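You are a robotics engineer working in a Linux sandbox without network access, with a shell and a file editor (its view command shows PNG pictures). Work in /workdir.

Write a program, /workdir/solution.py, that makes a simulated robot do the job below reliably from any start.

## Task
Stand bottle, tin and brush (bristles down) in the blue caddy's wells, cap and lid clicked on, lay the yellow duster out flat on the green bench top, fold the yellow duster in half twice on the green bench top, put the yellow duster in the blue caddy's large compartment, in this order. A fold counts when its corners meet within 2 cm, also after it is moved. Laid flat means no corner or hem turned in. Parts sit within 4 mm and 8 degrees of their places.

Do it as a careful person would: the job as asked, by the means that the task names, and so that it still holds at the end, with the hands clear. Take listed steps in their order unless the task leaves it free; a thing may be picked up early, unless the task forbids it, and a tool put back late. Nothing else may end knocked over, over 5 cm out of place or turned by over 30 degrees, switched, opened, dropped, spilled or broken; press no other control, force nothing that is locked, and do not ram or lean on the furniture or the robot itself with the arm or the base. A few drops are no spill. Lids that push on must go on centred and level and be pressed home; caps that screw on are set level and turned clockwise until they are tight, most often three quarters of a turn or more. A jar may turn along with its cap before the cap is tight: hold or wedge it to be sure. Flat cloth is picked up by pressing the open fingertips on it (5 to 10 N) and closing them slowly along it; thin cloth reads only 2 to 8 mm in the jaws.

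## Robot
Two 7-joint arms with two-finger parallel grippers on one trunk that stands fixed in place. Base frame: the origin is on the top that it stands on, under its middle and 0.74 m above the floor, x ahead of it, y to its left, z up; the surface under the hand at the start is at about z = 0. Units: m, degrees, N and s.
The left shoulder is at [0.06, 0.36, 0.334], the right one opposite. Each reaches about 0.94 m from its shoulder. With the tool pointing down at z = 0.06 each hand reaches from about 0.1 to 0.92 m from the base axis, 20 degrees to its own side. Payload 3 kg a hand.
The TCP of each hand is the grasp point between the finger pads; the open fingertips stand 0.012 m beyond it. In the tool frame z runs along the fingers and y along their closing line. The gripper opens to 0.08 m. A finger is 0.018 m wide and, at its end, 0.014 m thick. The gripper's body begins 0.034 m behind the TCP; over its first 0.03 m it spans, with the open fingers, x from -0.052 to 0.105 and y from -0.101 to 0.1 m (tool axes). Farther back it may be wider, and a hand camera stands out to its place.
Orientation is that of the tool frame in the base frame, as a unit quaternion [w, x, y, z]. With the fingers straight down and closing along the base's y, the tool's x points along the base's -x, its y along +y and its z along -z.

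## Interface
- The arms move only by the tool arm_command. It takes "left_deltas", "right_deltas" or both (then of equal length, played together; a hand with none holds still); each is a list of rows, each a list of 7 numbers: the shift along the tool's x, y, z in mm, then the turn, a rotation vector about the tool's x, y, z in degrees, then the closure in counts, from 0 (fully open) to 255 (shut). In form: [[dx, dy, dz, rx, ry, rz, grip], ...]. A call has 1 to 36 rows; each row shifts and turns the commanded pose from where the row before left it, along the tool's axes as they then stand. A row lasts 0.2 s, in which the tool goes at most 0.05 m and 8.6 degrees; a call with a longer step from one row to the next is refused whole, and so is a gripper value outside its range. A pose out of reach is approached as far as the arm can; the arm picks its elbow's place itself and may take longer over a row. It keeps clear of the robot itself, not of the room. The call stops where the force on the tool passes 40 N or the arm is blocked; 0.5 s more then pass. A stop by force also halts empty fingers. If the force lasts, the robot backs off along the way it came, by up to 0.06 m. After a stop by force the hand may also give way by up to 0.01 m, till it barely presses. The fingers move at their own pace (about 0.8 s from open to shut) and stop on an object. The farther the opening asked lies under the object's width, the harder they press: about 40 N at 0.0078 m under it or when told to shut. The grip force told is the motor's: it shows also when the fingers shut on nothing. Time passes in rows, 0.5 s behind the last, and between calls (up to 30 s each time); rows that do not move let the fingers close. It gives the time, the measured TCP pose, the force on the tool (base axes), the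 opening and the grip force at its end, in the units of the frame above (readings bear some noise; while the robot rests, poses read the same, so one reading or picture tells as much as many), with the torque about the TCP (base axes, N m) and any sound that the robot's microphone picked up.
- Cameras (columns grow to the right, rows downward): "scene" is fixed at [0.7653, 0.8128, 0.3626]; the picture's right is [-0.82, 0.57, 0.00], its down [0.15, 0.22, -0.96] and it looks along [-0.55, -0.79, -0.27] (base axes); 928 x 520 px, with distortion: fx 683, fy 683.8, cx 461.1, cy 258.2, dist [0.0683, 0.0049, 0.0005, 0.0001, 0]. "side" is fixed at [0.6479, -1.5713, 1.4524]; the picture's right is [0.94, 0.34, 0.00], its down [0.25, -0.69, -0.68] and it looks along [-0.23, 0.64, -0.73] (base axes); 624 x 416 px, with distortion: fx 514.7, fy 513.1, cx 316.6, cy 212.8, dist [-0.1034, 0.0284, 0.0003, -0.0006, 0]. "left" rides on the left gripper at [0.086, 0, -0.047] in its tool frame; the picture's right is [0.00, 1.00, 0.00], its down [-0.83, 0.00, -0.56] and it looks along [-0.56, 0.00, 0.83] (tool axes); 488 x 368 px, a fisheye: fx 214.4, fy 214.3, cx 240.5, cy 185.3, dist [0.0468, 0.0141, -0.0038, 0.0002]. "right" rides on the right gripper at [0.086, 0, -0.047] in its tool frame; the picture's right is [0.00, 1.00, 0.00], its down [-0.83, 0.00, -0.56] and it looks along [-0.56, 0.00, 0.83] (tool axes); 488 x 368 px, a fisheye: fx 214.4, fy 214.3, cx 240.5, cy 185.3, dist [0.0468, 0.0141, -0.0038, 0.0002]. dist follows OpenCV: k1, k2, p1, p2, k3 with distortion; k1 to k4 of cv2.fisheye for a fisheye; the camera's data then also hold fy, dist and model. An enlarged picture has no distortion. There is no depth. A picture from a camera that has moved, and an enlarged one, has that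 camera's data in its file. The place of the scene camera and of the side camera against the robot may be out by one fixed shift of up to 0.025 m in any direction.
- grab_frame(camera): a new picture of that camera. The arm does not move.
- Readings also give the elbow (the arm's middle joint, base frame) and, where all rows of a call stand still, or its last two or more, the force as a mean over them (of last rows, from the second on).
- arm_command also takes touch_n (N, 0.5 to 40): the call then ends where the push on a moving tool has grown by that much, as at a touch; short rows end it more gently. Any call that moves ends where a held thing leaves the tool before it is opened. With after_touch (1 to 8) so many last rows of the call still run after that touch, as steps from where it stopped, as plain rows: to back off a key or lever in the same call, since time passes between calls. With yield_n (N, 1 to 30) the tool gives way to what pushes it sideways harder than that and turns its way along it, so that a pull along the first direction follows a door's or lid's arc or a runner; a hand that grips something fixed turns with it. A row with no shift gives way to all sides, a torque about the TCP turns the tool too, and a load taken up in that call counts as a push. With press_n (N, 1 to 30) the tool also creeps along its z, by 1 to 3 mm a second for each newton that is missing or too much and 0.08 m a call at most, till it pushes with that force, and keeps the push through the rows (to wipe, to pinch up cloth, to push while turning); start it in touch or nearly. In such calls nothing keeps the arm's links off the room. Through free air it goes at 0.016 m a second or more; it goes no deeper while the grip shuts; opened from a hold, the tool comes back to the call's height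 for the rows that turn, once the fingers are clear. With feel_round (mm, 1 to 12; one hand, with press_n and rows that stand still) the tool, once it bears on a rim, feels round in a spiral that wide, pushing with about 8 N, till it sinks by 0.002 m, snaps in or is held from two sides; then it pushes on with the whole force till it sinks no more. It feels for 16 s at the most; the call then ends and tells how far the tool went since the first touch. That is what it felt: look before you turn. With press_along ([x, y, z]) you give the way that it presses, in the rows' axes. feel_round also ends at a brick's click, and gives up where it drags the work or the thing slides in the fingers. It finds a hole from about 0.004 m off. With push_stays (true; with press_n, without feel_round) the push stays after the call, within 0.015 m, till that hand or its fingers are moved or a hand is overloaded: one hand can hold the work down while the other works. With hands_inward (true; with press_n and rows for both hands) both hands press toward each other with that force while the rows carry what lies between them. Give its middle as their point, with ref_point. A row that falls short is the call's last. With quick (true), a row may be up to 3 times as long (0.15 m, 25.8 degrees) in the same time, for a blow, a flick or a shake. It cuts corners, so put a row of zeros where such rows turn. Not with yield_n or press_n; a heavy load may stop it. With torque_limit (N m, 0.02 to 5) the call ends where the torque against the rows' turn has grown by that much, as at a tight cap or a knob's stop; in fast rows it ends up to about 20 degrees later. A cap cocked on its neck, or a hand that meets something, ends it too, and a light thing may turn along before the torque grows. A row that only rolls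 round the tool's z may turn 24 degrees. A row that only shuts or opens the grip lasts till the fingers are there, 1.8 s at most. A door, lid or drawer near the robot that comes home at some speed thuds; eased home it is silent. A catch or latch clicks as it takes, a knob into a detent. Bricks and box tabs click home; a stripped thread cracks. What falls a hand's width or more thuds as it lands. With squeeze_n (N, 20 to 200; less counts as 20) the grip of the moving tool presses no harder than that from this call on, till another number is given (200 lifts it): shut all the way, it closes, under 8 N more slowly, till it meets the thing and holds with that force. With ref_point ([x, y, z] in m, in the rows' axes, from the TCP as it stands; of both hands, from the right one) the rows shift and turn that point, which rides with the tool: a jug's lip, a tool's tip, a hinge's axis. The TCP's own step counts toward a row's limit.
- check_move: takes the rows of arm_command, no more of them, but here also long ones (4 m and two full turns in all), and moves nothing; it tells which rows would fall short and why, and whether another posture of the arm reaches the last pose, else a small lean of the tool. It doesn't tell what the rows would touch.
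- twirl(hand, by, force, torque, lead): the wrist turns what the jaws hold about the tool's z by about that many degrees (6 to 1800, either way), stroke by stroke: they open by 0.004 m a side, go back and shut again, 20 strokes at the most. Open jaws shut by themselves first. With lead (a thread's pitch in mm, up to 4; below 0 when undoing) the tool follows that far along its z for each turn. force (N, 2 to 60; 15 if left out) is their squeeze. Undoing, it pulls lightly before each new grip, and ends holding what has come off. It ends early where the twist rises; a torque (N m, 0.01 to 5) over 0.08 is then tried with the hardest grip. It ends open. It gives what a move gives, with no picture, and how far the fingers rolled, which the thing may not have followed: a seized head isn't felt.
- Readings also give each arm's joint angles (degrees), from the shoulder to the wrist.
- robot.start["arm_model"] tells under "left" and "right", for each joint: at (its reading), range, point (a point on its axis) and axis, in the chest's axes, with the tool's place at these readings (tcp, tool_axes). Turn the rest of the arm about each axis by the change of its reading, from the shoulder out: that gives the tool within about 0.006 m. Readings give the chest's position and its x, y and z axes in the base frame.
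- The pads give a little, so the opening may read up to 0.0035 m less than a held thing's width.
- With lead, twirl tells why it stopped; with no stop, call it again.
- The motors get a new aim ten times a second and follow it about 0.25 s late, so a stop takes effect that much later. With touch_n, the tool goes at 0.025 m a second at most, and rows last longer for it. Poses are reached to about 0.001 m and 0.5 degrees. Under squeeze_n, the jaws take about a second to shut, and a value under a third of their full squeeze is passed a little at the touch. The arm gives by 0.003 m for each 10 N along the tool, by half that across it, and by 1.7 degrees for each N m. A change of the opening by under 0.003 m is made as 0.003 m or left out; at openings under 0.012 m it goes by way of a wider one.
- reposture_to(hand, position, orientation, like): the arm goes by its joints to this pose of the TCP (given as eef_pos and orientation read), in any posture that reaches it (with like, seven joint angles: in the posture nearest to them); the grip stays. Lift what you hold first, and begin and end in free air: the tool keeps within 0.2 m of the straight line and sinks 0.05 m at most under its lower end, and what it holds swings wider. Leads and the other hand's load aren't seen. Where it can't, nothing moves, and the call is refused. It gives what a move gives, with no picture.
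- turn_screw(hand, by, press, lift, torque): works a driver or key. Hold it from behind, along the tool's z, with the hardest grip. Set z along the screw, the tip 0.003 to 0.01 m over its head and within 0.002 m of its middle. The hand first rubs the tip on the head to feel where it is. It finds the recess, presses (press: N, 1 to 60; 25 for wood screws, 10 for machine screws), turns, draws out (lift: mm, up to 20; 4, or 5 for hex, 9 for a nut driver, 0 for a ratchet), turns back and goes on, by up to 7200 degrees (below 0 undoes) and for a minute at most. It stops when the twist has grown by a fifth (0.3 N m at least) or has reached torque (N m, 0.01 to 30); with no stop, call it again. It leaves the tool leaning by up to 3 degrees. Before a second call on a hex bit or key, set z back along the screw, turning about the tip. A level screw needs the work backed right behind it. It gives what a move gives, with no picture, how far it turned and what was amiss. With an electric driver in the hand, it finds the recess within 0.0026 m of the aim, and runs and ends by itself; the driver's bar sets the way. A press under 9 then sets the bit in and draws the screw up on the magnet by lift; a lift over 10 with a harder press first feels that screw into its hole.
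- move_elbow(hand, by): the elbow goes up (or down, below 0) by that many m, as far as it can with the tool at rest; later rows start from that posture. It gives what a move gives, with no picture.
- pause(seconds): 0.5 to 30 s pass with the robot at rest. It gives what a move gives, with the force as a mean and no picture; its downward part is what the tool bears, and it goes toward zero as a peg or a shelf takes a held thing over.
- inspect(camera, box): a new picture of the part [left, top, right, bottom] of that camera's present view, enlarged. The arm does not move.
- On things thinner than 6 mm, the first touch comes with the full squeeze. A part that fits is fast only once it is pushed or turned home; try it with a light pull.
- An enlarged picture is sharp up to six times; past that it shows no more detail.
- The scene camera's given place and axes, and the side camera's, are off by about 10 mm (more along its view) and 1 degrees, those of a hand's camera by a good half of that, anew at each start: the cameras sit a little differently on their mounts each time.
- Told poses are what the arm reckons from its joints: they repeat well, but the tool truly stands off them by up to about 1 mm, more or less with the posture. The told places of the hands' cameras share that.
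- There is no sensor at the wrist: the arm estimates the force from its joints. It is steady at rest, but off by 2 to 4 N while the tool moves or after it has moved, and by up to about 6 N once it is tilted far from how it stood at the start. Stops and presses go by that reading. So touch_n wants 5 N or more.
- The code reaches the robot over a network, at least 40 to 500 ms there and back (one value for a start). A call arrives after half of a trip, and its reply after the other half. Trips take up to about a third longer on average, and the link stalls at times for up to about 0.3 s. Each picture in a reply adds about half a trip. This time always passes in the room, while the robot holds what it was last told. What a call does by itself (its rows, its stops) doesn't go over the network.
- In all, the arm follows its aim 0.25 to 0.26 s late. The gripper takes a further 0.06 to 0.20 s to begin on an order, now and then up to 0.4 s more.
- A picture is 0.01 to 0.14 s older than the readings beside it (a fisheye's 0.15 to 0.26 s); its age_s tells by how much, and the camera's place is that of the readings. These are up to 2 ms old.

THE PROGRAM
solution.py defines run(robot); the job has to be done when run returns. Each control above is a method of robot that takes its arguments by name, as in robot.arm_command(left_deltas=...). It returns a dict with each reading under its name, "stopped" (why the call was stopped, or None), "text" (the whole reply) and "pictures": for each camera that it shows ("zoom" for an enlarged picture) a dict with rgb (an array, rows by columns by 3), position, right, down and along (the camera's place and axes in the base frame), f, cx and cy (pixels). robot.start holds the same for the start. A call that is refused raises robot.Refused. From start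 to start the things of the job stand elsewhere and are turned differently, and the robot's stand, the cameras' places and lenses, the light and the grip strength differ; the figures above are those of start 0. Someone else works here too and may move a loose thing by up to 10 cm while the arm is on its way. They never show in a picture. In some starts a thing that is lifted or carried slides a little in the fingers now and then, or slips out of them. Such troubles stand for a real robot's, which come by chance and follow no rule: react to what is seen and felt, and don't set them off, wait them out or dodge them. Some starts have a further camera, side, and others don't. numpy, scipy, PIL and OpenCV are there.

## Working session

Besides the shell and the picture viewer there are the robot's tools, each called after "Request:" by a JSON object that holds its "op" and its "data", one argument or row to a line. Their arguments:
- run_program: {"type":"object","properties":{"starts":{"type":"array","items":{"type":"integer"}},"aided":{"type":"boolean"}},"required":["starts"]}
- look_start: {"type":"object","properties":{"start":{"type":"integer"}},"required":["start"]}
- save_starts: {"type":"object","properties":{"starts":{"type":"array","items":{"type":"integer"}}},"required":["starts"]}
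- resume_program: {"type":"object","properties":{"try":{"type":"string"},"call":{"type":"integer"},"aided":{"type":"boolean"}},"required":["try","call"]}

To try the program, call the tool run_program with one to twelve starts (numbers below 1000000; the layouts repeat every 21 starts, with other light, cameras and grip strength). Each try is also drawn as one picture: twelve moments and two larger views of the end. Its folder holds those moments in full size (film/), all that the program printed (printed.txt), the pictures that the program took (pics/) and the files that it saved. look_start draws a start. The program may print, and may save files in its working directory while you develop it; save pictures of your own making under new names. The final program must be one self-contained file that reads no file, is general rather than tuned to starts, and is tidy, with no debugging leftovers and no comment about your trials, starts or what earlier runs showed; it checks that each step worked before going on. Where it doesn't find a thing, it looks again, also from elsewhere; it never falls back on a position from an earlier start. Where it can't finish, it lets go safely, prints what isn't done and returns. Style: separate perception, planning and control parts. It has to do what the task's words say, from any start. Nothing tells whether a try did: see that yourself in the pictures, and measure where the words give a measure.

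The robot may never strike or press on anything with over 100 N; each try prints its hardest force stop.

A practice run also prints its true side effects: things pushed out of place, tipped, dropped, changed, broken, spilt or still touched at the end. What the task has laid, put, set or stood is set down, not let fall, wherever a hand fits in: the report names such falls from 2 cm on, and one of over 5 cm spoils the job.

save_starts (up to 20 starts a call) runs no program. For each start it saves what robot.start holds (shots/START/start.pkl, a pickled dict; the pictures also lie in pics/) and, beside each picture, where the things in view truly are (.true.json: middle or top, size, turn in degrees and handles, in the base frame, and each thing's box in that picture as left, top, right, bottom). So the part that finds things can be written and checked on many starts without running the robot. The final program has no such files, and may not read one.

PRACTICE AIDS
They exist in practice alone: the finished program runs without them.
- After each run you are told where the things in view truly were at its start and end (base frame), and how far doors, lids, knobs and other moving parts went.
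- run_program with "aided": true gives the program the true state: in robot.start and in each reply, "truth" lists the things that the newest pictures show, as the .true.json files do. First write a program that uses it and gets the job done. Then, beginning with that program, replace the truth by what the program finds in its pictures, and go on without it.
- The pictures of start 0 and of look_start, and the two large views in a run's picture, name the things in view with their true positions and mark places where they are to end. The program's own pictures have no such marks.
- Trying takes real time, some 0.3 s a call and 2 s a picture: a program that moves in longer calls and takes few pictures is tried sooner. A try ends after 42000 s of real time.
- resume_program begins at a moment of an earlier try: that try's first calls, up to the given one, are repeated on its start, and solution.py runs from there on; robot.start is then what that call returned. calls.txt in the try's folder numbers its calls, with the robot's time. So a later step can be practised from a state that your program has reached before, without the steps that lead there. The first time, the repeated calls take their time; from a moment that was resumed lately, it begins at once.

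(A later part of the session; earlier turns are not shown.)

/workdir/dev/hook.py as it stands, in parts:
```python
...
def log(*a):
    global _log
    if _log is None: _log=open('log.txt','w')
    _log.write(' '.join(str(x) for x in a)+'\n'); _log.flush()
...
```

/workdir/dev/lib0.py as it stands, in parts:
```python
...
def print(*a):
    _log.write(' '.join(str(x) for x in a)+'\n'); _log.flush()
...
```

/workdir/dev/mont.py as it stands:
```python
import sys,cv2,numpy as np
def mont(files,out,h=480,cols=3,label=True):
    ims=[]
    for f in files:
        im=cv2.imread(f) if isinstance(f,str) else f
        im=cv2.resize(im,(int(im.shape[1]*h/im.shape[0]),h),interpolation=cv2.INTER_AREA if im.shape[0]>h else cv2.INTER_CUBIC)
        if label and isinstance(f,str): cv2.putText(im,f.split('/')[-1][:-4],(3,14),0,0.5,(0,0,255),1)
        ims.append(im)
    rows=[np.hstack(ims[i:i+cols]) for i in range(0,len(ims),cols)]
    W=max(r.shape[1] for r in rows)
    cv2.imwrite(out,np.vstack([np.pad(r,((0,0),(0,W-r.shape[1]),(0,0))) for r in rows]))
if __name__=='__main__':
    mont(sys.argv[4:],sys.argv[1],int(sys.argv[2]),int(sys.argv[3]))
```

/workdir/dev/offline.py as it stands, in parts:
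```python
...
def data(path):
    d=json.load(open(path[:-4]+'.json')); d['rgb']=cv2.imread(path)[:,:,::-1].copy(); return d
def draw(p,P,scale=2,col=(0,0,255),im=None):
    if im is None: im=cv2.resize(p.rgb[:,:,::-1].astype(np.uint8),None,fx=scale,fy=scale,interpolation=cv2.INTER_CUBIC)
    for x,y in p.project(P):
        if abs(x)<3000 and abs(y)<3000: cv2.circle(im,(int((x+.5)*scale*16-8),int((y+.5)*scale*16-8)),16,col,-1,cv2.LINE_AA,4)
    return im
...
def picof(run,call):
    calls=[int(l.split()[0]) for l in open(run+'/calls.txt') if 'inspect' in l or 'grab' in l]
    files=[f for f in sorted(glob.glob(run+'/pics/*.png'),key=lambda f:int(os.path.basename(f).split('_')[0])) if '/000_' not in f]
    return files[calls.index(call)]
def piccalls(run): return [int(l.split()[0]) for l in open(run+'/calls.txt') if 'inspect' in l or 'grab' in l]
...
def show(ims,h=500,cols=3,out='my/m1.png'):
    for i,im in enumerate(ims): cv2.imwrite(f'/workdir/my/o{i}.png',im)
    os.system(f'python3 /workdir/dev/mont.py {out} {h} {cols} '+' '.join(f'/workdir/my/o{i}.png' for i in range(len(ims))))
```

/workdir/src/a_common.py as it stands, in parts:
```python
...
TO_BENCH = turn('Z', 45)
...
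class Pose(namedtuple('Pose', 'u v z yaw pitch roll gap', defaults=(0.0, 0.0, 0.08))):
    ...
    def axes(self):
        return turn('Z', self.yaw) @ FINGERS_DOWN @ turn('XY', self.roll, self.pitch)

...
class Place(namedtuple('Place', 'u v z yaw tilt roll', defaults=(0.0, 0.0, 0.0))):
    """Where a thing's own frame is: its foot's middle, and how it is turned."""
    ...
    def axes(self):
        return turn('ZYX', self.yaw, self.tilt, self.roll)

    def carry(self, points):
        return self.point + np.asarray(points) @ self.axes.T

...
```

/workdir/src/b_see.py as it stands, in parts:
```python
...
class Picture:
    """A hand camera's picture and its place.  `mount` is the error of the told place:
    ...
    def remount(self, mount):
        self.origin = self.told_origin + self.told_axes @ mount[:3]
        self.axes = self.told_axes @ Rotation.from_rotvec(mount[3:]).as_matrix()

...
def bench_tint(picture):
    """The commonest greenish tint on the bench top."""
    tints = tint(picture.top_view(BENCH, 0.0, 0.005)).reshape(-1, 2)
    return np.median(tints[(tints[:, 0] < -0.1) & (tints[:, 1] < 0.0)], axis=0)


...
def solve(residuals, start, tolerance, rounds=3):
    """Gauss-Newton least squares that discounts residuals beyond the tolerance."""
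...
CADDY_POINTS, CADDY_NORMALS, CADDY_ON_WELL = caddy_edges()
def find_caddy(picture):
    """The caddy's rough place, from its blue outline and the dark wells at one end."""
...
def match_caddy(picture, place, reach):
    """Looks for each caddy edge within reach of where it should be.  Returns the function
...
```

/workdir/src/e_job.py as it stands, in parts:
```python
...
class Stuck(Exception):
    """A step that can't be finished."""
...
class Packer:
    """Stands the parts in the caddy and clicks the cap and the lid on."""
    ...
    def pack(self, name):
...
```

```bash
cd /workdir && cat src/a_common.py; cat dev/hook.py; cat dev/x75.py; cat dev/mkstation.py; cat dev/build.sh; head -80 runs/115_start108/calls.txt | cut -c1-200; ls runs/115_start108
```

```text
"""Packs the panel-care kit into its caddy, then lays out, folds and stows the duster.

Everything is reckoned in the bench frame: the base frame turned so that u runs along the
bench and v across it.  Lengths are in metres, angles in degrees.
"""
from collections import namedtuple
from itertools import chain, combinations, islice, product

import cv2
import numpy as np
from scipy.spatial import cKDTree
from scipy.spatial.transform import Rotation


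# ======================================================================================
# Geometry and the shapes of things
# ======================================================================================

def turn(axes, *angles):
    """Rotation matrix of successive turns about the moving axes."""
    return Rotation.from_euler(axes, angles if len(angles) > 1 else angles[0], degrees=True).as_matrix()


def heading(angle):
    return np.array([np.cos(np.radians(angle)), np.sin(np.radians(angle))])


def bearing(vector):
    return float(np.degrees(np.arctan2(vector[1], vector[0])))


def wrap(angle, about=0.0, period=360.0):
    """The equivalent of an angle that is nearest to another."""
    return about + (angle - about + period / 2) % period - period / 2


def length(vector):
    return np.linalg.norm(vector, axis=-1)


def unit(vector):
    return vector / np.maximum(length(vector)[..., None], 1e-12)


def angle_between(a, b):
    return float(np.degrees(np.arccos(np.clip(a @ b, -1, 1))))


def left_of(vector):
    """A level vector turned a quarter anticlockwise."""
    return vector @ [[0, 1], [-1, 0]]


def ring(radius, z, count=96):
    return np.column_stack([radius * heading(np.arange(count) * 360 / count).T, np.full(count, z)])


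def corners(half_u, half_v, z):
    return np.array([[half_u, half_v, z], [-half_u, half_v, z], [-half_u, -half_v, z], [half_u, -half_v, z]])


def lathe(*profile):
    """Points of a round body, from (radius, height) pairs."""
    return np.vstack([ring(radius, z) for radius, z in profile])


UP = np.array([0.0, 0.0, 1.0])
TO_BENCH = turn('Z', 45)
BENCH = (-0.29, 0.89, -0.34, 0.44)          # u and v limits of the bench top
HANDS = ('left', 'right')
FINGERS_DOWN = np.diag([-1.0, 1.0, -1.0])


def on_bench(point, margin=0.0):
    return BENCH[0] + margin < point[0] < BENCH[1] - margin and BENCH[2] + margin < point[1] < BENCH[3] - margin


class Pose(namedtuple('Pose', 'u v z yaw pitch roll gap', defaults=(0.0, 0.0, 0.08))):
    """A hand's pose.  At yaw 0 its camera is on the -u side and its jaws close along v;
    a positive pitch points the fingers toward the camera's side."""

    @property
    def point(self):
        return np.array(self[:3])

    @property
    def axes(self):
        return turn('Z', self.yaw) @ FINGERS_DOWN @ turn('XY', self.roll, self.pitch)

    def but(self, **changes):
        return self._replace(**changes)

    def shifted(self, du=0.0, dv=0.0, dz=0.0):
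        return self.but(u=self.u + du, v=self.v + dv, z=self.z + dz)


class Place(namedtuple('Place', 'u v z yaw tilt roll', defaults=(0.0, 0.0, 0.0))):
    """Where a thing's own frame is: its foot's middle, and how it is turned."""

    @property
    def point(self):
        return np.array(self[:3])

    @property
    def axes(self):
        return turn('ZYX', self.yaw, self.tilt, self.roll)

    def carry(self, points):
        return self.point + np.asarray(points) @ self.axes.T

    @property
    def up(self):
        return self.axes[:, 2]

    @property
    def upright(self):
        return self.tilt == 0 and self.roll == 0


CADDY_HALF, CADDY_FLOOR, CADDY_RIM = (0.110, 0.145), 0.004, 0.023
COMPARTMENT = (0.0, 0.040)                  # middle of the large compartment, in the caddy
COMPARTMENT_HALF = (0.106, 0.101)
BOARD_TOP = 0.008
DUSTER_SIDE = 0.296
CORNERS_MEET = 0.02                         # how far apart the corners of a fold may be

# colour: the colour that a part is known by;  patch: points of the surface of that colour
# hull: points of the whole part;  width: across the jaws;  grip: height of the grasp point
# well: its place in the caddy;  seat: height of its foot there;  mouth: height where it enters
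# host: the part that it clicks on to;  banded: whether the patch is a band round it
Part = namedtuple('Part', 'colour patch hull width height grip well seat mouth host banded', defaults=(None, False))

CAP_HULL = lathe((0.0125, 0.0), (0.0125, 0.0225))
LID_HULL = lathe((0.025, 0.0), (0.025, 0.0125))
BRUSH_BACK = np.vstack([corners(0.0335, 0.0095, 0.017), corners(0.035, 0.009, 0.019), corners(0.033, 0.011, 0.019),
                        corners(0.035, 0.009, 0.031), corners(0.033, 0.011, 0.031), corners(0.032, 0.008, 0.034)])
PARTS = {
    'bottle': Part('teal', lathe((0.0169, 0.0295), (0.0169, 0.0552)),
                   lathe((0.017, 0.0), (0.017, 0.063), (0.0095, 0.079), (0.005, 0.086)),
                   0.034, 0.086, 0.052, (0.074, -0.103), CADDY_FLOOR, 0.026, banded=True),
    'tin': Part('cream', ring(0.0205, 0.0338), lathe((0.024, 0.0), (0.024, 0.034)),
                0.048, 0.034, 0.036, (0.012, -0.103), CADDY_FLOOR, 0.018),
    'brush': Part('wood', BRUSH_BACK, np.vstack([BRUSH_BACK, corners(0.032, 0.009, 0.0)]),
                  0.022, 0.034, 0.034, (-0.062, -0.103), CADDY_FLOOR, 0.020),
    'cap': Part('teal', CAP_HULL, CAP_HULL, 0.026, 0.023, 0.0165, (0.074, -0.103), 0.0725, 0.090, 'bottle'),
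    'lid': Part('red', LID_HULL, LID_HULL, 0.050, 0.013, 0.0160, (0.012, -0.103), 0.030, 0.038, 'tin'),
}
# The ways to know each part.  With its top turned away, the tin shows only its steel and the brush mostly bristles.
GUISES = {name: [part] for name, part in PARTS.items()}
GUISES['tin'].append(PARTS['tin']._replace(colour='steel', patch=PARTS['tin'].hull, banded=True))
GUISES['brush'].append(PARTS['brush']._replace(colour='bristly', patch=PARTS['brush'].hull))

# The caddy's floor, its walls and partition, and the rims of its wells.
CADDY_PIECES = [corners(*CADDY_HALF, CADDY_FLOOR),
                *(corners(0.002, CADDY_HALF[1], CADDY_RIM) + (u, 0, 0) for u in (-0.108, 0.108)),
                *(corners(CADDY_HALF[0], 0.002, CADDY_RIM) + (0, v, 0) for v in (-0.143, -0.063, 0.143)),
                *(rim + (*PARTS[name].well, 0) for name, rim in (
                    ('bottle', ring(0.024, 0.026)), ('tin', ring(0.030, 0.018)), ('brush', corners(0.041, 0.017, 0.020))))]


def seat_of(name, caddy):
    """The place where a part is to end."""
    return Place(*caddy.carry([*PARTS[name].well, PARTS[name].seat]), caddy.yaw)


def middle_of_part(name, place):
    return place.carry([0, 0, PARTS[name].height / 2])


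def in_caddy(point, caddy, margin=0.0):
    return (np.abs((point - caddy.point) @ caddy.axes)[:2] < np.add(CADDY_HALF, margin)).all()


def is_plain(name, place, caddy):
    """Whether a part is in or on its well, or else so far from the caddy that it can't be leaning on it."""
    return (not in_caddy(place.point, caddy, 0.045)
            or place.upright and length((place.point - seat_of(name, caddy).point)[:2]) < 0.012)


# ---- development hook
import os, time, pickle, builtins, traceback
np.set_printoptions(precision=4,suppress=True,linewidth=220)
_log=None; _t0=time.time()
def log(*a):
    global _log
    if _log is None: _log=open('log.txt','w')
    _log.write(' '.join(str(x) for x in a)+'\n'); _log.flush()
TN={'bottle':'spray bottle','cap':'teal cap','tin':'polish tin','lid':'red lid','brush':'grille brush','caddy':'blue caddy','duster':'yellow duster'}
class Spy:
    def __init__(s,r):
        s.r=r; s.Refused=r.Refused; s.start=r.start; s.n=0; s.truth={}; s.told={}; s.k=int(os.getcwd().split('start')[-1]); s.keep(r.start)
    def keep(s,o):
        for t in o.get('truth',[]): s.truth[t['name']]=t
        for n,tn in TN.items():
            t=s.truth.get(tn)
            if not t: continue
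            if n=='duster': d='%s open %s %s'%(np.round(np.array(t['own_corners'])@TO_BENCH.T,3).tolist(),t.get('lies_open'),t.get('top_z'))
            else: d='%s yaw %s tilt %s'%(np.round(TO_BENCH@t['centre'],4),t['yaw'],t['tilt'])
            if s.told.get(n)!=d: log('      T',n,d); s.told[n]=d
    def at(s,n): return TO_BENCH@s.truth[TN[n]]['centre']
    def __getattr__(s,name):
        f=getattr(s.r,name)
        def call(**kw):
            try: o=f(**kw)
            except s.Refused as e: log('  REFUSED',name,str(e)[:200]); raise
            s.n+=1
            if name in('grab_frame','inspect'): log('  #%d %s'%(s.n,name))
            elif name=='check_move': log('  #%d check'%s.n,o['text'][:260].replace('\n',' ') if 'fall short' in o['text'] else 'ok')
            else:
                for h in('left','right'):
                    if h+'_deltas' in kw or kw.get('hand')==h:
                        w,x,y,z=o[h+'_orientation']; e=Rotation.from_matrix(TO_BENCH@Rotation.from_quat([x,y,z,w]).as_matrix()@FINGERS_DOWN).as_euler('ZXY',degrees=True)[[0,2,1]]*[1,1,-1]
                        log('  #%d t%.1f w%d %s%s'%(s.n,o['t'],time.time()-_t0,'swing ' if 'hand' in kw else '',h[0]),np.round(TO_BENCH@o[h+'_eef_pos'],4),np.round(e,1),'F',np.round(TO_BENCH@o[h+'_contact_force'],0),'gap',o[h+'_finger_gap'],'gf',round(o[h+'_grasp_force']),'q',np.round(o[h+'_joint angles']).astype(int))
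                if o.get('stopped'): log('     STOP',o['stopped'][:100])
                for k in o:
                    if not k.startswith(('left_','right_','chest')) and k not in('t','text','stopped','truth','pictures') and 'allow a turn' not in k and 'stop' not in k: log('     *',k[:50],':',str(o[k])[:110])
            s.keep(o)
            return o
        return call
def fmt(x):
    if isinstance(x,(float,np.floating)): return '%.4f'%x
    if isinstance(x,np.ndarray): return str(np.round(x,4)).replace('\n','') if x.size<=16 else '<%s>'%(x.shape,)
    if isinstance(x,(tuple,list)): return '('+', '.join(fmt(y) for y in x[:9])+')'
    if isinstance(x,dict): return '{'+', '.join('%s:%s'%(k,fmt(v)) for k,v in x.items())+'}'
    if isinstance(x,(str,int,bool,np.bool_)) or x is None: return str(x)
    return '.'
def trace(owner,*names,enter=False):
    for n in names:
        f=owner[n] if isinstance(owner,dict) else getattr(owner,n)
        def g(*a,_f=f,_n=n,**k):
            if enter: log('>>',_n,fmt(a)[:200])
            r=_f(*a,**k); log('<<' if enter else '   =',_n,'' if enter else [x for x in a if isinstance(x,str)],fmt(r)[:420]); return r
        if isinstance(owner,dict): owner[n]=g
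        else: setattr(owner,n,g)
def run(robot):
    "resume of an unhooked run: the station is rebuilt from that run's pictures"
    try:
        r,st=station_for(robot); G=globals()
        trace(G,'see_parts','fit_askew'); trace(Packer,'pack','approach','pick','seat','carry','put_by','is_seated','press_home',enter=True); trace(Station,'study',enter=True)
        cm=Arms.can_move
        def cm2(s,paths):
            o=cm(s,paths)
            if not o: log('     path',np.round(np.array(paths['right'])[:,:5],2)[::3].tolist())
            return o
        Arms.can_move=cm2
        exec(open('/workdir/my/var.py').read(),globals(),locals())
    except Exception: log(traceback.format_exc()); print('crash')
# usage: mkstation.py RUN_DIR : rebuilds my/station{k}.pkl from an unhooked run's first pictures
exec(open('/workdir/dev/offline.py').read())
run=sys.argv[1]; k=run.split('start')[-1]
P=[Picture(data(picof(run,c)),np.zeros(6)) for c in piccalls(run)[:7]]; cast=P[0].cast=bench_tint(P[0]); M,c,e=calibrate(P,find_caddy(P[0]))
start=pickle.load(open(f'/workdir/shots/{k}/start.pkl','rb'))
pickle.dump((M,cast,tuple(c),start),open(f'/workdir/my/station{k}.pkl','wb')); print(M,c,e)
#!/bin/bash
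# usage: build.sh [extra files]  -> solution.py
cd /workdir; cat src/*.py "$@" > solution.py; python3 -m py_compile solution.py && wc -l solution.py
1 2.9 s reposture_to
2 5.2 s arm_command
3 5.5 s grab_frame
4 8.6 s arm_command
5 8.8 s grab_frame
6 9.3 s inspect
7 11.9 s arm_command
8 12.3 s grab_frame
9 12.8 s inspect
10 15.3 s arm_command
11 15.7 s grab_frame
12 16.2 s inspect
13 16.9 s grab_frame
14 17.6 s inspect
15 18.2 s inspect
16 18.8 s inspect
17 19.4 s inspect
18 20.1 s inspect
19 23.2 s reposture_to
20 23.5 s grab_frame
21 24.0 s inspect
22 24.6 s inspect
23 25.1 s inspect
24 25.6 s inspect
25 26.2 s inspect
26 26.7 s check_move
27 29.2 s arm_command
28 29.6 s inspect
29 31.6 s arm_command
30 33.7 s arm_command
31 34.0 s grab_frame
32 34.5 s inspect
33 35.2 s inspect
34 35.7 s inspect
35 36.2 s inspect
36 36.7 s grab_frame
37 37.2 s inspect
38 37.8 s inspect
39 38.4 s inspect
40 38.9 s inspect
41 39.4 s check_move
42 40.8 s arm_command
43 41.1 s inspect
44 43.1 s arm_command
45 45.0 s arm_command
46 45.3 s grab_frame
47 45.8 s inspect
48 46.5 s inspect
49 47.0 s inspect
50 47.5 s inspect
51 47.9 s grab_frame
52 48.4 s inspect
53 49.1 s inspect
54 49.6 s inspect
55 50.1 s inspect
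56 50.5 s check_move
57 52.0 s arm_command
58 52.3 s inspect
59 54.1 s arm_command
60 57.0 s arm_command
61 57.4 s grab_frame
62 58.0 s inspect
63 58.6 s inspect
64 59.2 s inspect
65 59.6 s inspect
66 60.1 s grab_frame
67 60.6 s inspect
68 61.2 s inspect
69 61.8 s inspect
70 62.3 s inspect
71 62.8 s check_move
72 64.2 s arm_command
73 64.5 s inspect
74 66.4 s arm_command
75 69.3 s arm_command
76 69.6 s grab_frame
77 70.2 s inspect
78 70.8 s inspect
79 71.3 s inspect
80 71.8 s inspect
calls.txt
film
film.png
pics
printed.txt
solution.py
```

```bash
cd /workdir && cat runs/115_start108/printed.txt | cut -c1-600 | head -20; python dev/mkstation.py runs/115_start108; grep -n "def station_for" -A22 dev/clothhook.py; cat my/var.py; ls runs/115_start108/pics | head -60; cat shots/108/pics/000_scene.true.json | head -c 2500
```

```text
Stopped, since the bottle could not be put in its place. Not done: put the bottle in its place; put the tin in its place; put the brush in its place; put the cap in its place; put the lid in its place; lay out, fold and stow the duster.
[-0.0099  0.0051  0.0088  0.0104 -0.0121  0.0134] Place(u=np.float64(0.6381790157441162), v=np.float64(0.2561841040155651), z=0.0, yaw=np.float64(-0.5402586960204474), tilt=0.0, roll=0.0) 0.00036138364153486706
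36:def station_for(robot):
37-    "a station for a fresh or a resumed run"
38-    r=Spy(robot); f='/workdir/my/station%d.pkl'%r.k
39-    if 'arm_model' in robot.start and robot.start['t']<0.01:
40-        st=Station(r); st.get_ready(); pickle.dump((st.eye.mount,st.eye.cast,tuple(st.scene.caddy),{k:v for k,v in robot.start.items() if k!='truth'}),open(f,'wb'))
41-    else:
42-        mount,cast,caddy,r.start=pickle.load(open(f,'rb')); st=Station(r); st.eye.mount,st.eye.cast,st.scene.caddy=mount,cast,Place(*caddy)
43-        st.arms.state=robot.start if 'left_eef_pos' in robot.start else r.pause(seconds=.5)
44-        for h,y in(('left',-45),('right',135)): st.arms.aim[h]=Pose(0,0,0,y,gap=0 if st.arms.state[h+'_grasp_force']>5 else st.arms.gap(h))
45-    return r,st
46-def truec(r): return np.array(r.truth[TN['duster']]['own_corners'])@TO_BENCH.T
47-def rel(r,tag=''):
48-    C=truec(r); d=C-C.mean(axis=0); D=length(C[:,None]-C[None])
49-    if D.max()<.1: log('   REL',tag,(1000*d).T.round().astype(int).tolist(),'at',C.mean(axis=0).round(3),'max3',round(1000*D.max()),'max2',round(1000*length(C[:,None,:2]-C[None,:,:2]).max()))
50-    else: log('   C',tag,(1000*C).round().astype(int).tolist(),'open',r.truth[TN['duster']].get('lies_open'),'top',r.truth[TN['duster']].get('top_z'))
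51-def pinch_pics(r):
52-    fo,ga,cl=Folder.fold_once,Arms.gather,Arms.clamp; on=[]
53-    def shot():
54-        for c in HANDS: r.inspect(camera=c,box=[150,170,330,305])
55-    def fo2(s,q):
56-        on.append(1); o=fo(s,q); on.clear(); return o
57-    def ga2(s,*a):
58-        if on: shot()
cloth_hooks(r,False,False)
st.scene.parts={n:seat_of(n,st.scene.caddy) for n in PARTS}
f=Folder(st); k=r.k; count=[0]
def limit(count=count,sp=Folder.spread):
    def sp2(s,*a):
        count[0]+=1
        if count[0]>5: raise Stuck('too many spreads')
        return sp(s,*a)
    Folder.spread=sp2
limit()
try:
    if k%3==0:
        f.look(); f.spread(0); f.look(); f.spread(0); log('STAGE forced second pass done'); count[0]=0
    q=f.lay_out(); log('STAGE flat',count[0]); count[0]=0
    ok=f.fold_once(q); log('STAGE fold1',ok)
    q=f.lay_out(); log('STAGE reopened',count[0]); print('reopened',count[0]); count[0]=0
    ok=f.fold_once(q); q=f.look(.004); log('STAGE refolded',ok,is_folded(q,1)); print('refolded',is_folded(q,1))
except Stuck as e: log('STUCK',e); print('stuck',e)
000_left.json
000_left.png
000_right.json
000_right.png
000_scene.json
000_scene.png
000_side.json
000_side.png
004_right.json
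004_right.png
006_right.json
006_right.png
007_zoom.json
007_zoom.png
010_right.json
010_right.png
011_zoom.json
011_zoom.png
013_right.json
013_right.png
014_zoom.json
014_zoom.png
015_right.json
015_right.png
016_zoom.json
016_zoom.png
018_zoom.json
018_zoom.png
019_zoom.json
019_zoom.png
020_zoom.json
020_zoom.png
021_zoom.json
021_zoom.png
024_right.json
024_right.png
025_zoom.json
025_zoom.png
026_zoom.json
026_zoom.png
027_zoom.json
027_zoom.png
028_zoom.json
028_zoom.png
029_zoom.json
029_zoom.png
033_zoom.json
033_zoom.png
036_right.json
036_right.png
037_zoom.json
037_zoom.png
039_zoom.json
039_zoom.png
040_zoom.json
040_zoom.png
041_zoom.json
041_zoom.png
042_right.json
042_right.png
{"time_s": 0.0, "things": [{"name": "spray bottle", "centre": [0.015, 0.152, 0.051], "size": [0.034, 0.034, 0.086], "yaw": 131.0, "tilt": 0, "foot_top_z": [0.008, 0.094], "box": [486, 159, 500, 196]}, {"name": "polish tin", "centre": [0.102, 0.181, 0.025], "size": [0.048, 0.048, 0.034], "yaw": 131.0, "tilt": 0, "foot_top_z": [0.008, 0.042], "box": [520, 181, 541, 199]}, {"name": "grille brush", "centre": [0.212, 0.277, 0.025], "size": [0.07, 0.022, 0.034], "yaw": 131.0, "tilt": 0, "foot_top_z": [0.008, 0.042], "box": [581, 178, 598, 198]}, {"name": "teal cap", "centre": [0.069, 0.105, 0.02], "size": [0.026, 0.026, 0.023], "yaw": 131.0, "tilt": 0, "foot_top_z": [0.008, 0.031], "box": [496, 191, 508, 202]}, {"name": "red lid", "centre": [0.162, 0.234, 0.014], "size": [0.05, 0.05, 0.013], "yaw": 131.0, "tilt": 0, "foot_top_z": [0.008, 0.021], "box": [552, 188, 573, 198]}, {"name": "yellow duster", "centre": [0.354, -0.015, 0.019], "corners": [[0.46, -0.025, 0.001], [0.408, 0.07, 0.016], [0.282, 0.056, 0.015], [0.332, -0.123, 0.001]], "top_z": 0.068, "own_corners": [[0.332, -0.123, 0.001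], [0.287, -0.022, 0.001], [0.302, -0.011, 0.013], [0.46, -0.025, 0.001]], "lies_open": 0.25, "box": [561, 200, 650, 249]}, {"name": "green bench top", "top": [0.248, -0.177, 0.0], "size": [1.19, 0.79], "yaw": 135.0}, {"name": "blue caddy's large compartment", "top": [0.636, -0.24, 0.004], "size": [0.208, 0.198], "yaw": 135.0}, {"name": "blue caddy", "centre": [0.608, -0.269, 0.013], "size": [0.22, 0.29, 0.026], "yaw": 135.0, "tilt": 0, "foot_top_z": [0.0, 0.026], "box": [568, 262, 844, 353]}]}
```

```bash
cd /workdir && cp my/var.py my/var_114.py && cat > my/var.py <<'EOF'
p=Packer(st)
n=[0]
pk=Packer.pick
def pk2(s,name,g):
    n[0]+=1
    if n[0]>2: raise Stuck('enough')
    o=pk(s,name,g); return o
Packer.pick=pk2
gu=Packer.give_up
def gu2(s,name):
    r.grab_frame(camera='scene'); r.grab_frame(camera='right'); log('elbow',TO_BENCH@st.arms.state['right_elbow'],TO_BENCH@st.arms.state['left_elbow'], st.arms.state['text'][:900])
    return gu(s,name)
Packer.give_up=gu2
try: p.pack('bottle')
except Stuck as e: log('STUCK',e)
EOF
bash dev/build.sh dev/hook.py dev/clothhook.py dev/x75.py
```

```text
2063 solution.py
```

Request:
{"op": "resume_program", "data": {
  "try": "115_start108",
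  "call": 12,
  "aided": true
}}

```text
start 108: the program ran to its end; ended at 30 s after 16 calls; force stops 0; side effects: none; picture: runs/117_start108/film.png
truly, at the start (base frame, m): spray bottle middle [0.015, 0.152, 0.051], turned 131.0 degrees; polish tin middle [0.102, 0.181, 0.025], turned 131.0 degrees; grille brush middle [0.212, 0.277, 0.025], turned 131.0 degrees; teal cap middle [0.069, 0.105, 0.02], turned 131.0 degrees; red lid middle [0.162, 0.234, 0.014], turned 131.0 degrees; yellow duster middle [0.354, -0.015, 0.019], its own corners [[0.332, -0.123, 0.001], [0.287, -0.022, 0.001], [0.302, -0.011, 0.013], [0.46, -0.025, 0.001]], 25% lying open; green bench top top [0.248, -0.177, 0.0], turned 135.0 degrees; blue caddy's large compartment top [0.636, -0.24, 0.004], turned 135.0 degrees; blue caddy middle [0.608, -0.269, 0.013], turned 135.0 degrees
truly, at the end (base frame, m): spray bottle middle [0.015, 0.152, 0.051], turned 131.0 degrees; polish tin middle [0.102, 0.181, 0.025], turned 131.0 degrees; grille brush middle [0.212, 0.277, 0.025], turned 131.0 degrees; teal cap middle [0.069, 0.105, 0.02], turned 131.0 degrees; red lid middle [0.162, 0.234, 0.014], turned 131.0 degrees; yellow duster middle [0.354, -0.015, 0.019], its own corners [[0.332, -0.123, 0.001], [0.287, -0.022, 0.001], [0.302, -0.011, 0.013], [0.46, -0.025, 0.001]], 25% lying open; green bench top top [0.248, -0.177, 0.0], turned 135.0 degrees; blue caddy's large compartment top [0.636, -0.24, 0.004], turned 135.0 degrees; care kit board middle [0.125, 0.201, 0.004], turned 131.0 degrees
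crash
```

```bash
cd /workdir && cut -c1-300 runs/117_start108/log.txt | tail -30
```

```text
  #7 t23.1 w78 swing r [-0.0074  0.1995  0.1695] [-175.1  -14.8   -0.1] F [ 2.  1. -2.] gap 0.0799 gf 0 q [ 18  14  60 140   3  26 -66]
  #8 grab_frame
  #9 inspect
   = see_parts [] {cap:(-0.0439, 0.1375, 0.0080, 0, 0.0000, 0.0000)}
  #10 inspect
   = see_parts [] {bottle:(-0.1165, 0.1327, 0.0080, 0, 0.0000, 0.0000)}
  #11 inspect
   = see_parts [] {tin:(-0.0748, 0.2157, 0.0080, 0, 0.0000, 0.0000)}
  #12 inspect
   = see_parts [] {brush:(-0.0630, 0.3644, 0.0080, -3.8957, 0.0000, 0.0000)}
  #13 inspect
   = see_parts [] {lid:(-0.0681, 0.2970, 0.0080, 0, 0.0000, 0.0000)}
  #14 check ok
  #15 t29.2 w107 r [-0.1163  0.1323  0.1397] [-174.8  -15.     0.2] F [ 0.  1. -1.] gap 0.05 gf 0 q [ 29  30  60 135 -36  24 -25]
  #16 inspect
   = see_parts [] {bottle:(-0.1144, 0.1314, 0.0080, 0, 0.0000, 0.0000)}
<< approach  (-0.1144, 0.1314, 0.0600, 185.1828, -15, 0, 0.0500)
Traceback (most recent call last):
  File "solution.py", line 2062, in run
    exec(open('/workdir/my/var.py').read(),globals(),locals())
    ~~~~^^^^^^^^^^^^^^^^^^^^^^^^^^^^^^^^^^^^^^^^^^^^^^^^^^^^^^
  File "<string>", line 14, in <module>
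  File "solution.py", line 1984, in g
    r=_f(*a,**k); log('<<' if enter else '   =',_n,'' if enter else [x for x in a if isinstance(x,str)],fmt(r)[:420]); return r
  File "solution.py", line 1575, in pack
    misses = 0 if grasp and self.pick(name, grasp) else misses + 1
                            ~~~~~~~~~^^^^^^^^^^^^^
  File "<string>", line 5, in pk2
NameError: name 'n' is not defined. Did you mean: 'np'?
```

```bash
cd /workdir && cat dev/offline.py; sed -n 1,215p src/b_see.py
```

```text
import sys,json,pickle; sys.path.insert(0,'/workdir/dev')
from mont import mont
for f in ('a_common','b_see'): exec(open(f'/workdir/src/{f}.py').read())
np.set_printoptions(precision=4,suppress=True,linewidth=200)
def data(path):
    d=json.load(open(path[:-4]+'.json')); d['rgb']=cv2.imread(path)[:,:,::-1].copy(); return d
def draw(p,P,scale=2,col=(0,0,255),im=None):
    if im is None: im=cv2.resize(p.rgb[:,:,::-1].astype(np.uint8),None,fx=scale,fy=scale,interpolation=cv2.INTER_CUBIC)
    for x,y in p.project(P):
        if abs(x)<3000 and abs(y)<3000: cv2.circle(im,(int((x+.5)*scale*16-8),int((y+.5)*scale*16-8)),16,col,-1,cv2.LINE_AA,4)
    return im
import glob,os
def picof(run,call):
    calls=[int(l.split()[0]) for l in open(run+'/calls.txt') if 'inspect' in l or 'grab' in l]
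    files=[f for f in sorted(glob.glob(run+'/pics/*.png'),key=lambda f:int(os.path.basename(f).split('_')[0])) if '/000_' not in f]
    return files[calls.index(call)]
def piccalls(run): return [int(l.split()[0]) for l in open(run+'/calls.txt') if 'inspect' in l or 'grab' in l]
def calib(run):
    k=run.split('start')[-1]; f=f'/workdir/my/mount{k}.pkl'
    if not os.path.exists(f):
        P=[Picture(data(picof(run,c)),np.zeros(6)) for c in piccalls(run)[:7]]; cast=P[0].cast=bench_tint(P[0]); M,c,e=calibrate(P,find_caddy(P[0])); pickle.dump((M,cast),open(f,'wb'))
    return pickle.load(open(f,'rb'))
def pic(run,call): return Picture(data(picof(run,call)),*calib(run))
def outlines(q,colours,scale=2):
    im=cv2.resize(q.rgb[:,:,::-1].astype(np.uint8),None,fx=scale,fy=scale)
    for c in colours:
        for o in blobs(q.mask(c),20): cv2.polylines(im,[(o*scale+scale/2-.5).astype(np.int32)],True,(255,0,255),1)
    return im
def show(ims,h=500,cols=3,out='my/m1.png'):
    for i,im in enumerate(ims): cv2.imwrite(f'/workdir/my/o{i}.png',im)
    os.system(f'python3 /workdir/dev/mont.py {out} {h} {cols} '+' '.join(f'/workdir/my/o{i}.png' for i in range(len(ims))))
# ======================================================================================
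# Perception
# ======================================================================================

class Picture:
    """A hand camera's picture and its place.  `mount` is the error of the told place:
    a shift and a rotation vector in the camera's own axes."""

    def __init__(self, data, mount, cast=(0.0, 0.0)):
        self.rgb = cv2.GaussianBlur(np.asarray(data['rgb'], np.float32), (0, 0), 0.9)
        self.told_origin = TO_BENCH @ data['position']
        self.told_axes = TO_BENCH @ np.column_stack([data['right'], data['down'], data['along']])
        self.focal = np.array([data['f'], data.get('fy', data['f'])])
        self.centre = np.array([data['cx'], data['cy']])
        self.bend = np.array([*data['dist'][::-1], 1.0]) if data.get('model') == 'fisheye' else None
        self.cast = np.array(cast)
        self.remount(mount)

    def remount(self, mount):
        self.origin = self.told_origin + self.told_axes @ mount[:3]
        self.axes = self.told_axes @ Rotation.from_rotvec(mount[3:]).as_matrix()

    def project(self, points):
        local = (points - self.origin) @ self.axes
        flat, depth = local[..., :2], local[..., 2:]
        if self.bend is None:
            return self.centre + self.focal * flat / np.maximum(depth, 1e-4)
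        angle = np.arctan2(length(flat)[..., None], depth)
        return self.centre + self.focal * unit(flat) * angle * np.polyval(self.bend, angle ** 2)

    def rays(self, pixels):
        flat = (pixels - self.centre) / self.focal
        if self.bend is None:
            return unit(np.column_stack([flat, np.ones(len(flat))])) @ self.axes.T
        angles = np.linspace(0, 1.5, 300)
        angle = np.interp(length(flat), angles * np.polyval(self.bend, angles ** 2), angles)
        return np.column_stack([unit(flat) * np.sin(angle)[:, None], np.cos(angle)]) @ self.axes.T

    def spot(self, pixels, z):
        """Where the rays of pixels meet a level plane."""
        rays = self.rays(pixels)
        return self.origin + rays * (z - self.origin[2]) / np.minimum(rays[:, 2:], -0.05)

    def pixel(self, point):
        """The size of a pixel at a point."""
        return length(point - self.origin) / self.focal[0]

    def shows(self, pixels):
        return ((pixels > 2) & (pixels < np.array(self.rgb.shape[1::-1]) - 3)).all(axis=-1)

    def sample(self, pixels):
        pixels = np.clip(pixels, -9999, 9999).astype(np.float32)
        return cv2.remap(self.rgb, pixels[..., 0], pixels[..., 1], cv2.INTER_LINEAR)

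    def top_view(self, area, z, cell):
        """The picture laid on a level plane: rows run along v, columns along u."""
        u, v = np.meshgrid(np.arange(area[0], area[1], cell), np.arange(area[2], area[3], cell))
        return self.sample(self.project(np.dstack([u, v, np.full_like(u, z)])))

    def mask(self, colour, rgb=None):
        rgb = self.rgb if rgb is None else rgb
        red, blue = np.moveaxis(tint(rgb) - self.cast, -1, 0)
        mask = COLOURS[colour](red, blue)
        if colour == 'cream':                # glare clips its red, and then bleaches it
            mask |= (rgb[..., 0] > 250) & COLOURS[colour](np.maximum(red, 0.3), blue)
            mask |= (rgb[..., :2].min(axis=-1) > 240) & (rgb[..., 2] < rgb[..., 1] - 9)
        if colour == 'steel':                # as opposed to dark grey
            mask &= rgb.max(axis=-1) > 80
        return mask.astype(np.uint8)


def tint(rgb):
    """Log of red and of blue over green, which shade hardly changes."""
    logs = np.log(rgb + 6.0)
    return logs[..., [0, 2]] - logs[..., [1]]


# Tints relative to that of the green bench top, which takes the camera's colour cast out.
COLOURS = {
    'green': lambda red, blue: (np.abs(red) < 0.15) & (np.abs(blue) < 0.12),
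    'blue': lambda red, blue: (blue > 0.28) & (red < 0.2),
    'teal': lambda red, blue: (blue - red > 0.13) & (blue > 0.07) & (blue < 0.31) & (blue - red > 1.6 * blue - 0.15),
    'red': lambda red, blue: (red > 0.55) & (blue > 0.0),
    'wood': lambda red, blue: (red > 0.38) & (red < 0.8) & (blue > -0.38) & (blue < -0.05),
    'cream': lambda red, blue: (red > 0.26) & (red < 0.43) & (blue > -0.09) & (blue < 0.055),
    'steel': lambda red, blue: (red > 0.15) & (red < 0.45) & (blue > -0.09) & (blue < 0.24),
    'bristly': lambda red, blue: (red > 0.2) & (red < 0.8) & (blue > -0.38) & (blue < 0.2),
    'yellow': lambda red, blue: (red > 0.28) & (red < 0.75) & (blue < -0.22),
}


def bench_tint(picture):
    """The commonest greenish tint on the bench top."""
    tints = tint(picture.top_view(BENCH, 0.0, 0.005)).reshape(-1, 2)
    return np.median(tints[(tints[:, 0] < -0.1) & (tints[:, 1] < 0.0)], axis=0)


def blobs(mask, smallest):
    mask = cv2.morphologyEx(mask, cv2.MORPH_OPEN, np.ones((3, 3), np.uint8))
    contours, _ = cv2.findContours(mask, cv2.RETR_EXTERNAL, cv2.CHAIN_APPROX_NONE)
    contours = sorted(contours, key=cv2.contourArea, reverse=True)
    return [c[:, 0].astype(float) for c in contours if cv2.contourArea(c) >= smallest]


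def solve(residuals, start, tolerance, rounds=3):
    """Gauss-Newton least squares that discounts residuals beyond the tolerance."""
    values = np.array(start, float)
    for _ in range(rounds):
        now = residuals(values)
        slopes = np.column_stack([residuals(values + step) - now for step in 1e-5 * np.eye(len(values))]) / 1e-5
        weights = 1 / np.sqrt(1 + (now / tolerance) ** 2)
        values -= np.linalg.lstsq(slopes * weights[:, None], now * weights, rcond=1e-6)[0]
    return values


# ---- the caddy, which also serves to calibrate the camera's mount

def caddy_edges():
    """Points on the caddy's edges, their level outward normals, and whether they are on a well."""
    def box(half, count):
        ends = corners(*half, 0.0)
        share = np.linspace(0.12, 0.88, count)[:, None]
        sides = [(a, b) for a, b in zip(ends, np.roll(ends, -1, axis=0))]
        return (np.vstack([a + share * (b - a) for a, b in sides]),
                np.repeat([unit(a + b) for a, b in sides], count, axis=0))

    def circle(radius):
        return ring(radius, 0.0, 48), ring(1.0, 0.0, 48)

    rims = [(box(CADDY_HALF, 24), (0, 0, 0.0228), 1, False)]
    for name, outer, inner, z in (('bottle', circle(0.0240), circle(0.0175), 0.0261),
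                                  ('tin', circle(0.0299), circle(0.0246), 0.0179)):
        rims += [(outer, (*PARTS[name].well, z), 1, True), (inner, (*PARTS[name].well, z), -1, True)]
    rims.append((box((0.0356, 0.0116), 8), (*PARTS['brush'].well, 0.0183), -1, True))
    return (np.vstack([points + middle for (points, _), middle, _, _ in rims]),
            np.vstack([side * normals for (_, normals), _, side, _ in rims]),
            np.concatenate([np.full(len(points), well) for (points, _), _, _, well in rims]))


CADDY_POINTS, CADDY_NORMALS, CADDY_ON_WELL = caddy_edges()


def find_caddy(picture):
    """The caddy's rough place, from its blue outline and the dark wells at one end."""
    cell = 0.002
    for outline in blobs(picture.mask('blue', picture.top_view(BENCH, CADDY_RIM, cell)), 0.03 / cell ** 2):
        middle, size, angle = cv2.minAreaRect((outline * cell + BENCH[::2]).astype(np.float32))
        if np.abs(np.sort(size) / 2 - CADDY_HALF).max() < 0.018:
            yaw = angle if size[0] < size[1] else angle + 90
            places = [Place(*middle, 0.0, wrap(yaw + flip)) for flip in (0, 180)]
            return min(places, key=lambda place: picture.mask('blue', picture.sample(
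                picture.project(place.carry(CADDY_POINTS[CADDY_ON_WELL]))[None])).sum())
    return None


def match_caddy(picture, place, reach):
    """Looks for each caddy edge within reach of where it should be.  Returns the function
    that gives, for any place of the caddy, how far the edges that were found lie from it."""
    points, normals = place.carry(CADDY_POINTS), CADDY_NORMALS @ place.axes.T
    pixels = picture.project(points)
    along = unit(picture.project(points + 1e-4 * np.cross(normals, UP)) - pixels)
    across = along @ [[0, -1], [1, 0]]
    scale = ((picture.project(points + 1e-4 * normals) - pixels) * across).sum(axis=1) / 1e-4
    across, scale = across * np.sign(scale)[:, None], np.abs(scale)

    facing = (unit(picture.origin - points) * normals).sum(axis=1)
    to_green, to_blue, to_dark = (0, 0.7, -0.7), (-0.4, 0, 0.9), (-0.58, -0.58, -0.58)
    change = np.where(CADDY_ON_WELL[:, None], np.where(facing[:, None] < 0, to_blue, to_dark), to_green)
    share = np.linspace(-1, 1, 61)
    lines = pixels[:, None] + across[:, None] * (np.maximum(reach * scale, 2.5)[:, None] * share)[..., None]
    rise = sum(picture.sample(lines + (side * along + 0.7 * across)[:, None])
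               - picture.sample(lines + (side * along - 0.7 * across)[:, None]) for side in (-1.5, 0, 1.5)) / 3
    strength = (rise * change[:, None]).sum(axis=2)
    best = np.argmax(strength * np.exp(-0.5 * share ** 2), axis=1)
    rows = np.arange(len(best))
    found = ((strength[rows, best] > 2.5) & (np.abs(share[best]) < 0.95) & picture.shows(lines).all(axis=1)
             & ((facing < -0.1) | ((facing > 0.1) & CADDY_ON_WELL)))
    if reach > 0.004:
        found &= ~CADDY_ON_WELL
    edges, across = lines[rows, best][found], across[found]
    metres = picture.pixel(points[found])
    return lambda at: ((picture.project(at.carry(CADDY_POINTS[found])) - edges) * across).sum(axis=1) * metres


def calibrate(pictures, caddy):
    """Fits the camera's mount and the caddy's place to pictures from several sides."""
    values = np.array([0, 0, 0, 0, 0, 0, caddy.u, caddy.v, caddy.yaw])

    def apply(fit):
        for picture in pictures:
            picture.remount(fit[:6])
        return Place(fit[6], fit[7], 0.0, fit[8])

    for reach in (0.02, 0.01, 0.005, 0.002, 0.0015, 0.001):
        matches = [match_caddy(picture, apply(values), reach) for picture in pictures]

        def residuals(fit):
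            place = apply(fit)
            return np.concatenate([match(place) for match in matches] + [0.02 * fit[:3], 0.02 * fit[3:6]])
        values = solve(residuals, values, 0.3 * reach)
    return values[:6], apply(values), np.median(np.abs(residuals(values)))


def track_caddy(picture, caddy):
    """The caddy's place as this picture shows it, or None if it isn't about where it was."""
    best, most = None, 50
    for reaches in ((0.003, 0.002, 0.001), (0.015, 0.007, 0.003, 0.002, 0.001)):
        values = np.array(caddy[:4])
        for reach in reaches:
            match = match_caddy(picture, Place(*values), reach)
            values = solve(lambda fit: np.r_[match(Place(*fit)), 10 * fit[2], 0.0005 * (fit[3] - caddy.yaw)],
                           values, 0.15 * reach)
        place = Place(values[0], values[1], 0.0, values[3])
        misses = np.abs(match(place))
        hits = (misses < max(0.0003, 0.5 * picture.pixel(place.point))).sum()
```

```bash
cd /workdir && cat > my/t20.py <<'EOF'
exec(open('/workdir/dev/offline.py').read())
run='runs/115_start108'
print(piccalls(run)[:9])
P=[Picture(data(picof(run,c)),np.zeros(6)) for c in piccalls(run)[:7]]
for p in P: print(p.origin.round(3), p.axes[:,2].round(2), p.rgb.shape)
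ims=[cv2.resize(p.rgb,(400,300)) for p in P]+[np.zeros((300,400,3),np.uint8)]
cv2.imwrite('my/m1.png',np.vstack([np.hstack(ims[:4]),np.hstack(ims[4:])])[:,:,::-1])
EOF
python my/t20.py
```

```text
[3, 5, 6, 8, 9, 11, 12, 13, 14]
[0.4  0.2  0.42] [-0.04  0.24 -0.97] (368, 488, 3)
[0.546 0.15  0.195] [ 0.67  0.03 -0.74] (368, 488, 3)
[0.546 0.15  0.195] [ 0.67  0.03 -0.74] (488, 488, 3)
[0.64  0.062 0.195] [-0.02  0.67 -0.74] (368, 488, 3)
[0.64  0.062 0.195] [-0.02  0.67 -0.74] (488, 488, 3)
[0.728 0.156 0.195] [-0.67 -0.03 -0.74] (368, 488, 3)
[0.728 0.156 0.195] [-0.67 -0.03 -0.74] (488, 488, 3)[ WARN:0@1.190] global loadsave.cpp:1063 imwrite_ Unsupported depth image for selected encoder is fallbacked to CV_8U.
```

View /workdir/my/m1.png

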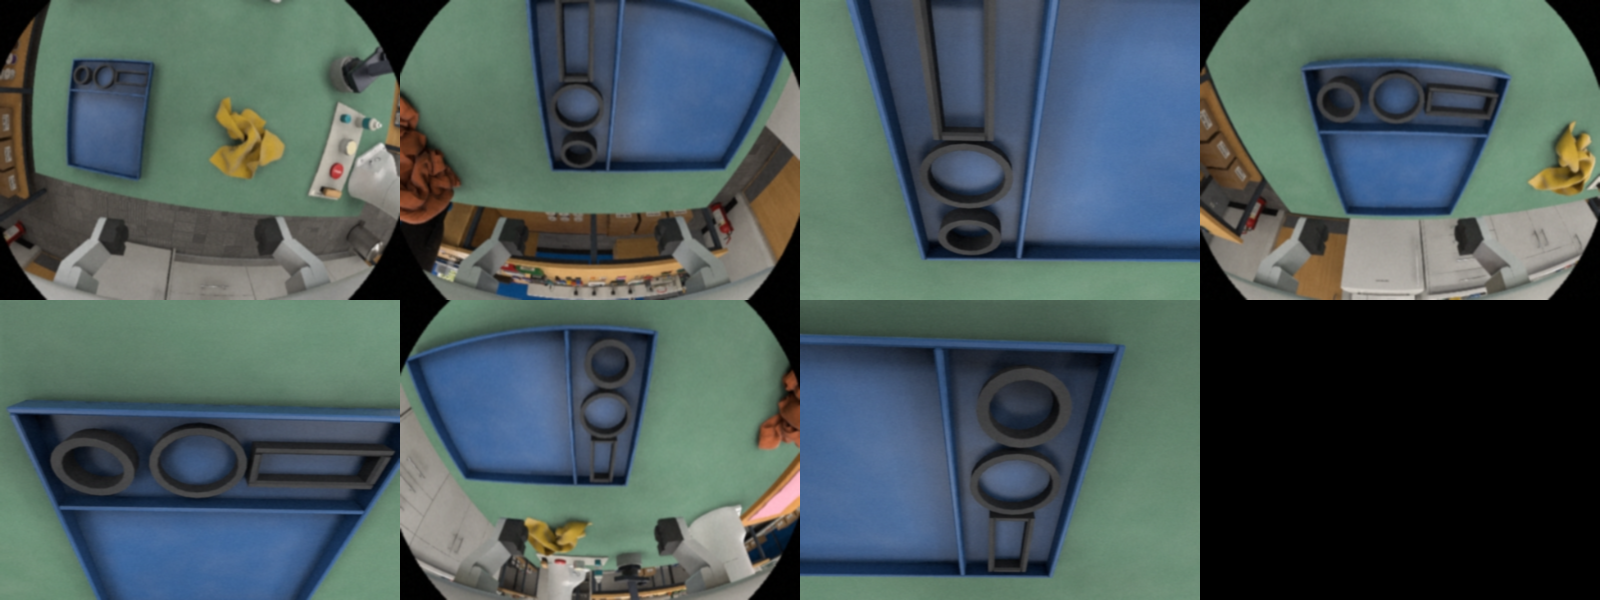

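```bash
cd /workdir && sed -n 215,222p src/b_see.py; cat > my/t21.py <<'EOF'
exec(open('/workdir/dev/offline.py').read())
run='runs/115_start108'
P=[Picture(data(picof(run,c)),np.zeros(6)) for c in piccalls(run)[:7]]; P[0].cast=bench_tint(P[0])
c0=find_caddy(P[0]); print('rough',c0)
def cal(pictures,caddy,reaches):
    values = np.array([0, 0, 0, 0, 0, 0, caddy.u, caddy.v, caddy.yaw])
    def apply(fit):
        for picture in pictures: picture.remount(fit[:6])
        return Place(fit[6], fit[7], 0.0, fit[8])
    for reach in reaches:
        matches = [match_caddy(picture, apply(values), reach) for picture in pictures]
        def residuals(fit):
            place = apply(fit)
            return np.concatenate([match(place) for match in matches] + [0.02 * fit[:3], 0.02 * fit[3:6]])
        values = solve(residuals, values, 0.3 * reach)
        print(reach,values,[len(m(apply(values))) for m in matches],np.median(np.abs(residuals(values))).round(5))
    return values[:6], apply(values)
R=(0.02, 0.01, 0.005, 0.002, 0.0015, 0.001)
M,c=cal(P,c0,R)
ims=[draw(p,c.carry(CADDY_POINTS),1) for p in P[1:]]
show(ims,400,3)
print('from truth'); cal(P,Place(.620,.2397,0,0),R)
EOF
python my/t21.py
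```

```text
        hits = (misses < max(0.0003, 0.5 * picture.pixel(place.point))).sum()
        if hits > max(most, 0.55 * len(misses)) and length(place.point - caddy.point) < 0.025:
            best, most = place, hits
    return best


# ---- the parts

rough Place(u=0.6240000128746033, v=0.25599998235702515, z=0.0, yaw=0.0, tilt=0.0, roll=0.0)
0.02 [-0.0083  0.0014  0.0073  0.0026 -0.0086  0.015   0.6359  0.255  -0.8431] [72, 53, 30, 72, 36, 47, 24] 0.00078
0.01 [-0.0093  0.0024  0.0092  0.0017 -0.014   0.0174  0.6383  0.2564 -0.9437] [72, 46, 28, 72, 38, 58, 26] 0.00055
0.005 [-0.0093  0.0028  0.0095  0.0024 -0.0149  0.0178  0.6387  0.2566 -0.9443] [72, 42, 25, 72, 39, 60, 25] 0.00046
0.002 [-0.0097  0.0044  0.009   0.008  -0.013   0.0151  0.6384  0.2563 -0.6944] [221, 81, 77, 231, 205, 89, 50] 0.00039
0.0015 [-0.0098  0.0049  0.0089  0.01   -0.0124  0.0137  0.6382  0.2562 -0.5785] [225, 83, 72, 228, 196, 91, 46] 0.00035
0.001 [-0.0099  0.0051  0.0088  0.0104 -0.0121  0.0134  0.6382  0.2562 -0.5403] [229, 83, 69, 229, 192, 91, 44] 0.00036
from truth
0.02 [ 0.0037 -0.0066 -0.0011  0.0116  0.0085  0.0079  0.6198  0.2397  0.294 ] [72, 76, 44, 51, 37, 71, 42] 0.00026
0.01 [ 0.0034 -0.0066 -0.0011  0.0123  0.0092  0.0086  0.6198  0.2398  0.2538] [72, 80, 46, 72, 37, 72, 44] 0.0002
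0.005 [ 0.0034 -0.0066 -0.0011  0.0124  0.0091  0.0089  0.6199  0.2398  0.2483] [72, 82, 46, 72, 39, 72, 44] 0.00018
0.002 [ 0.0035 -0.0062 -0.0012  0.0134  0.0084  0.009   0.6199  0.2398  0.2425] [249, 222, 184, 231, 203, 221, 190] 0.00022
0.0015 [ 0.0035 -0.0062 -0.0012  0.0136  0.0083  0.0089  0.6199  0.2398  0.2519] [255, 222, 183, 231, 198, 219, 189] 0.00021
0.001 [ 0.0035 -0.0062 -0.0012  0.0136  0.0083  0.0089  0.6199  0.2398  0.2518] [255, 222, 183, 230, 194, 219, 189] 0.0002
```

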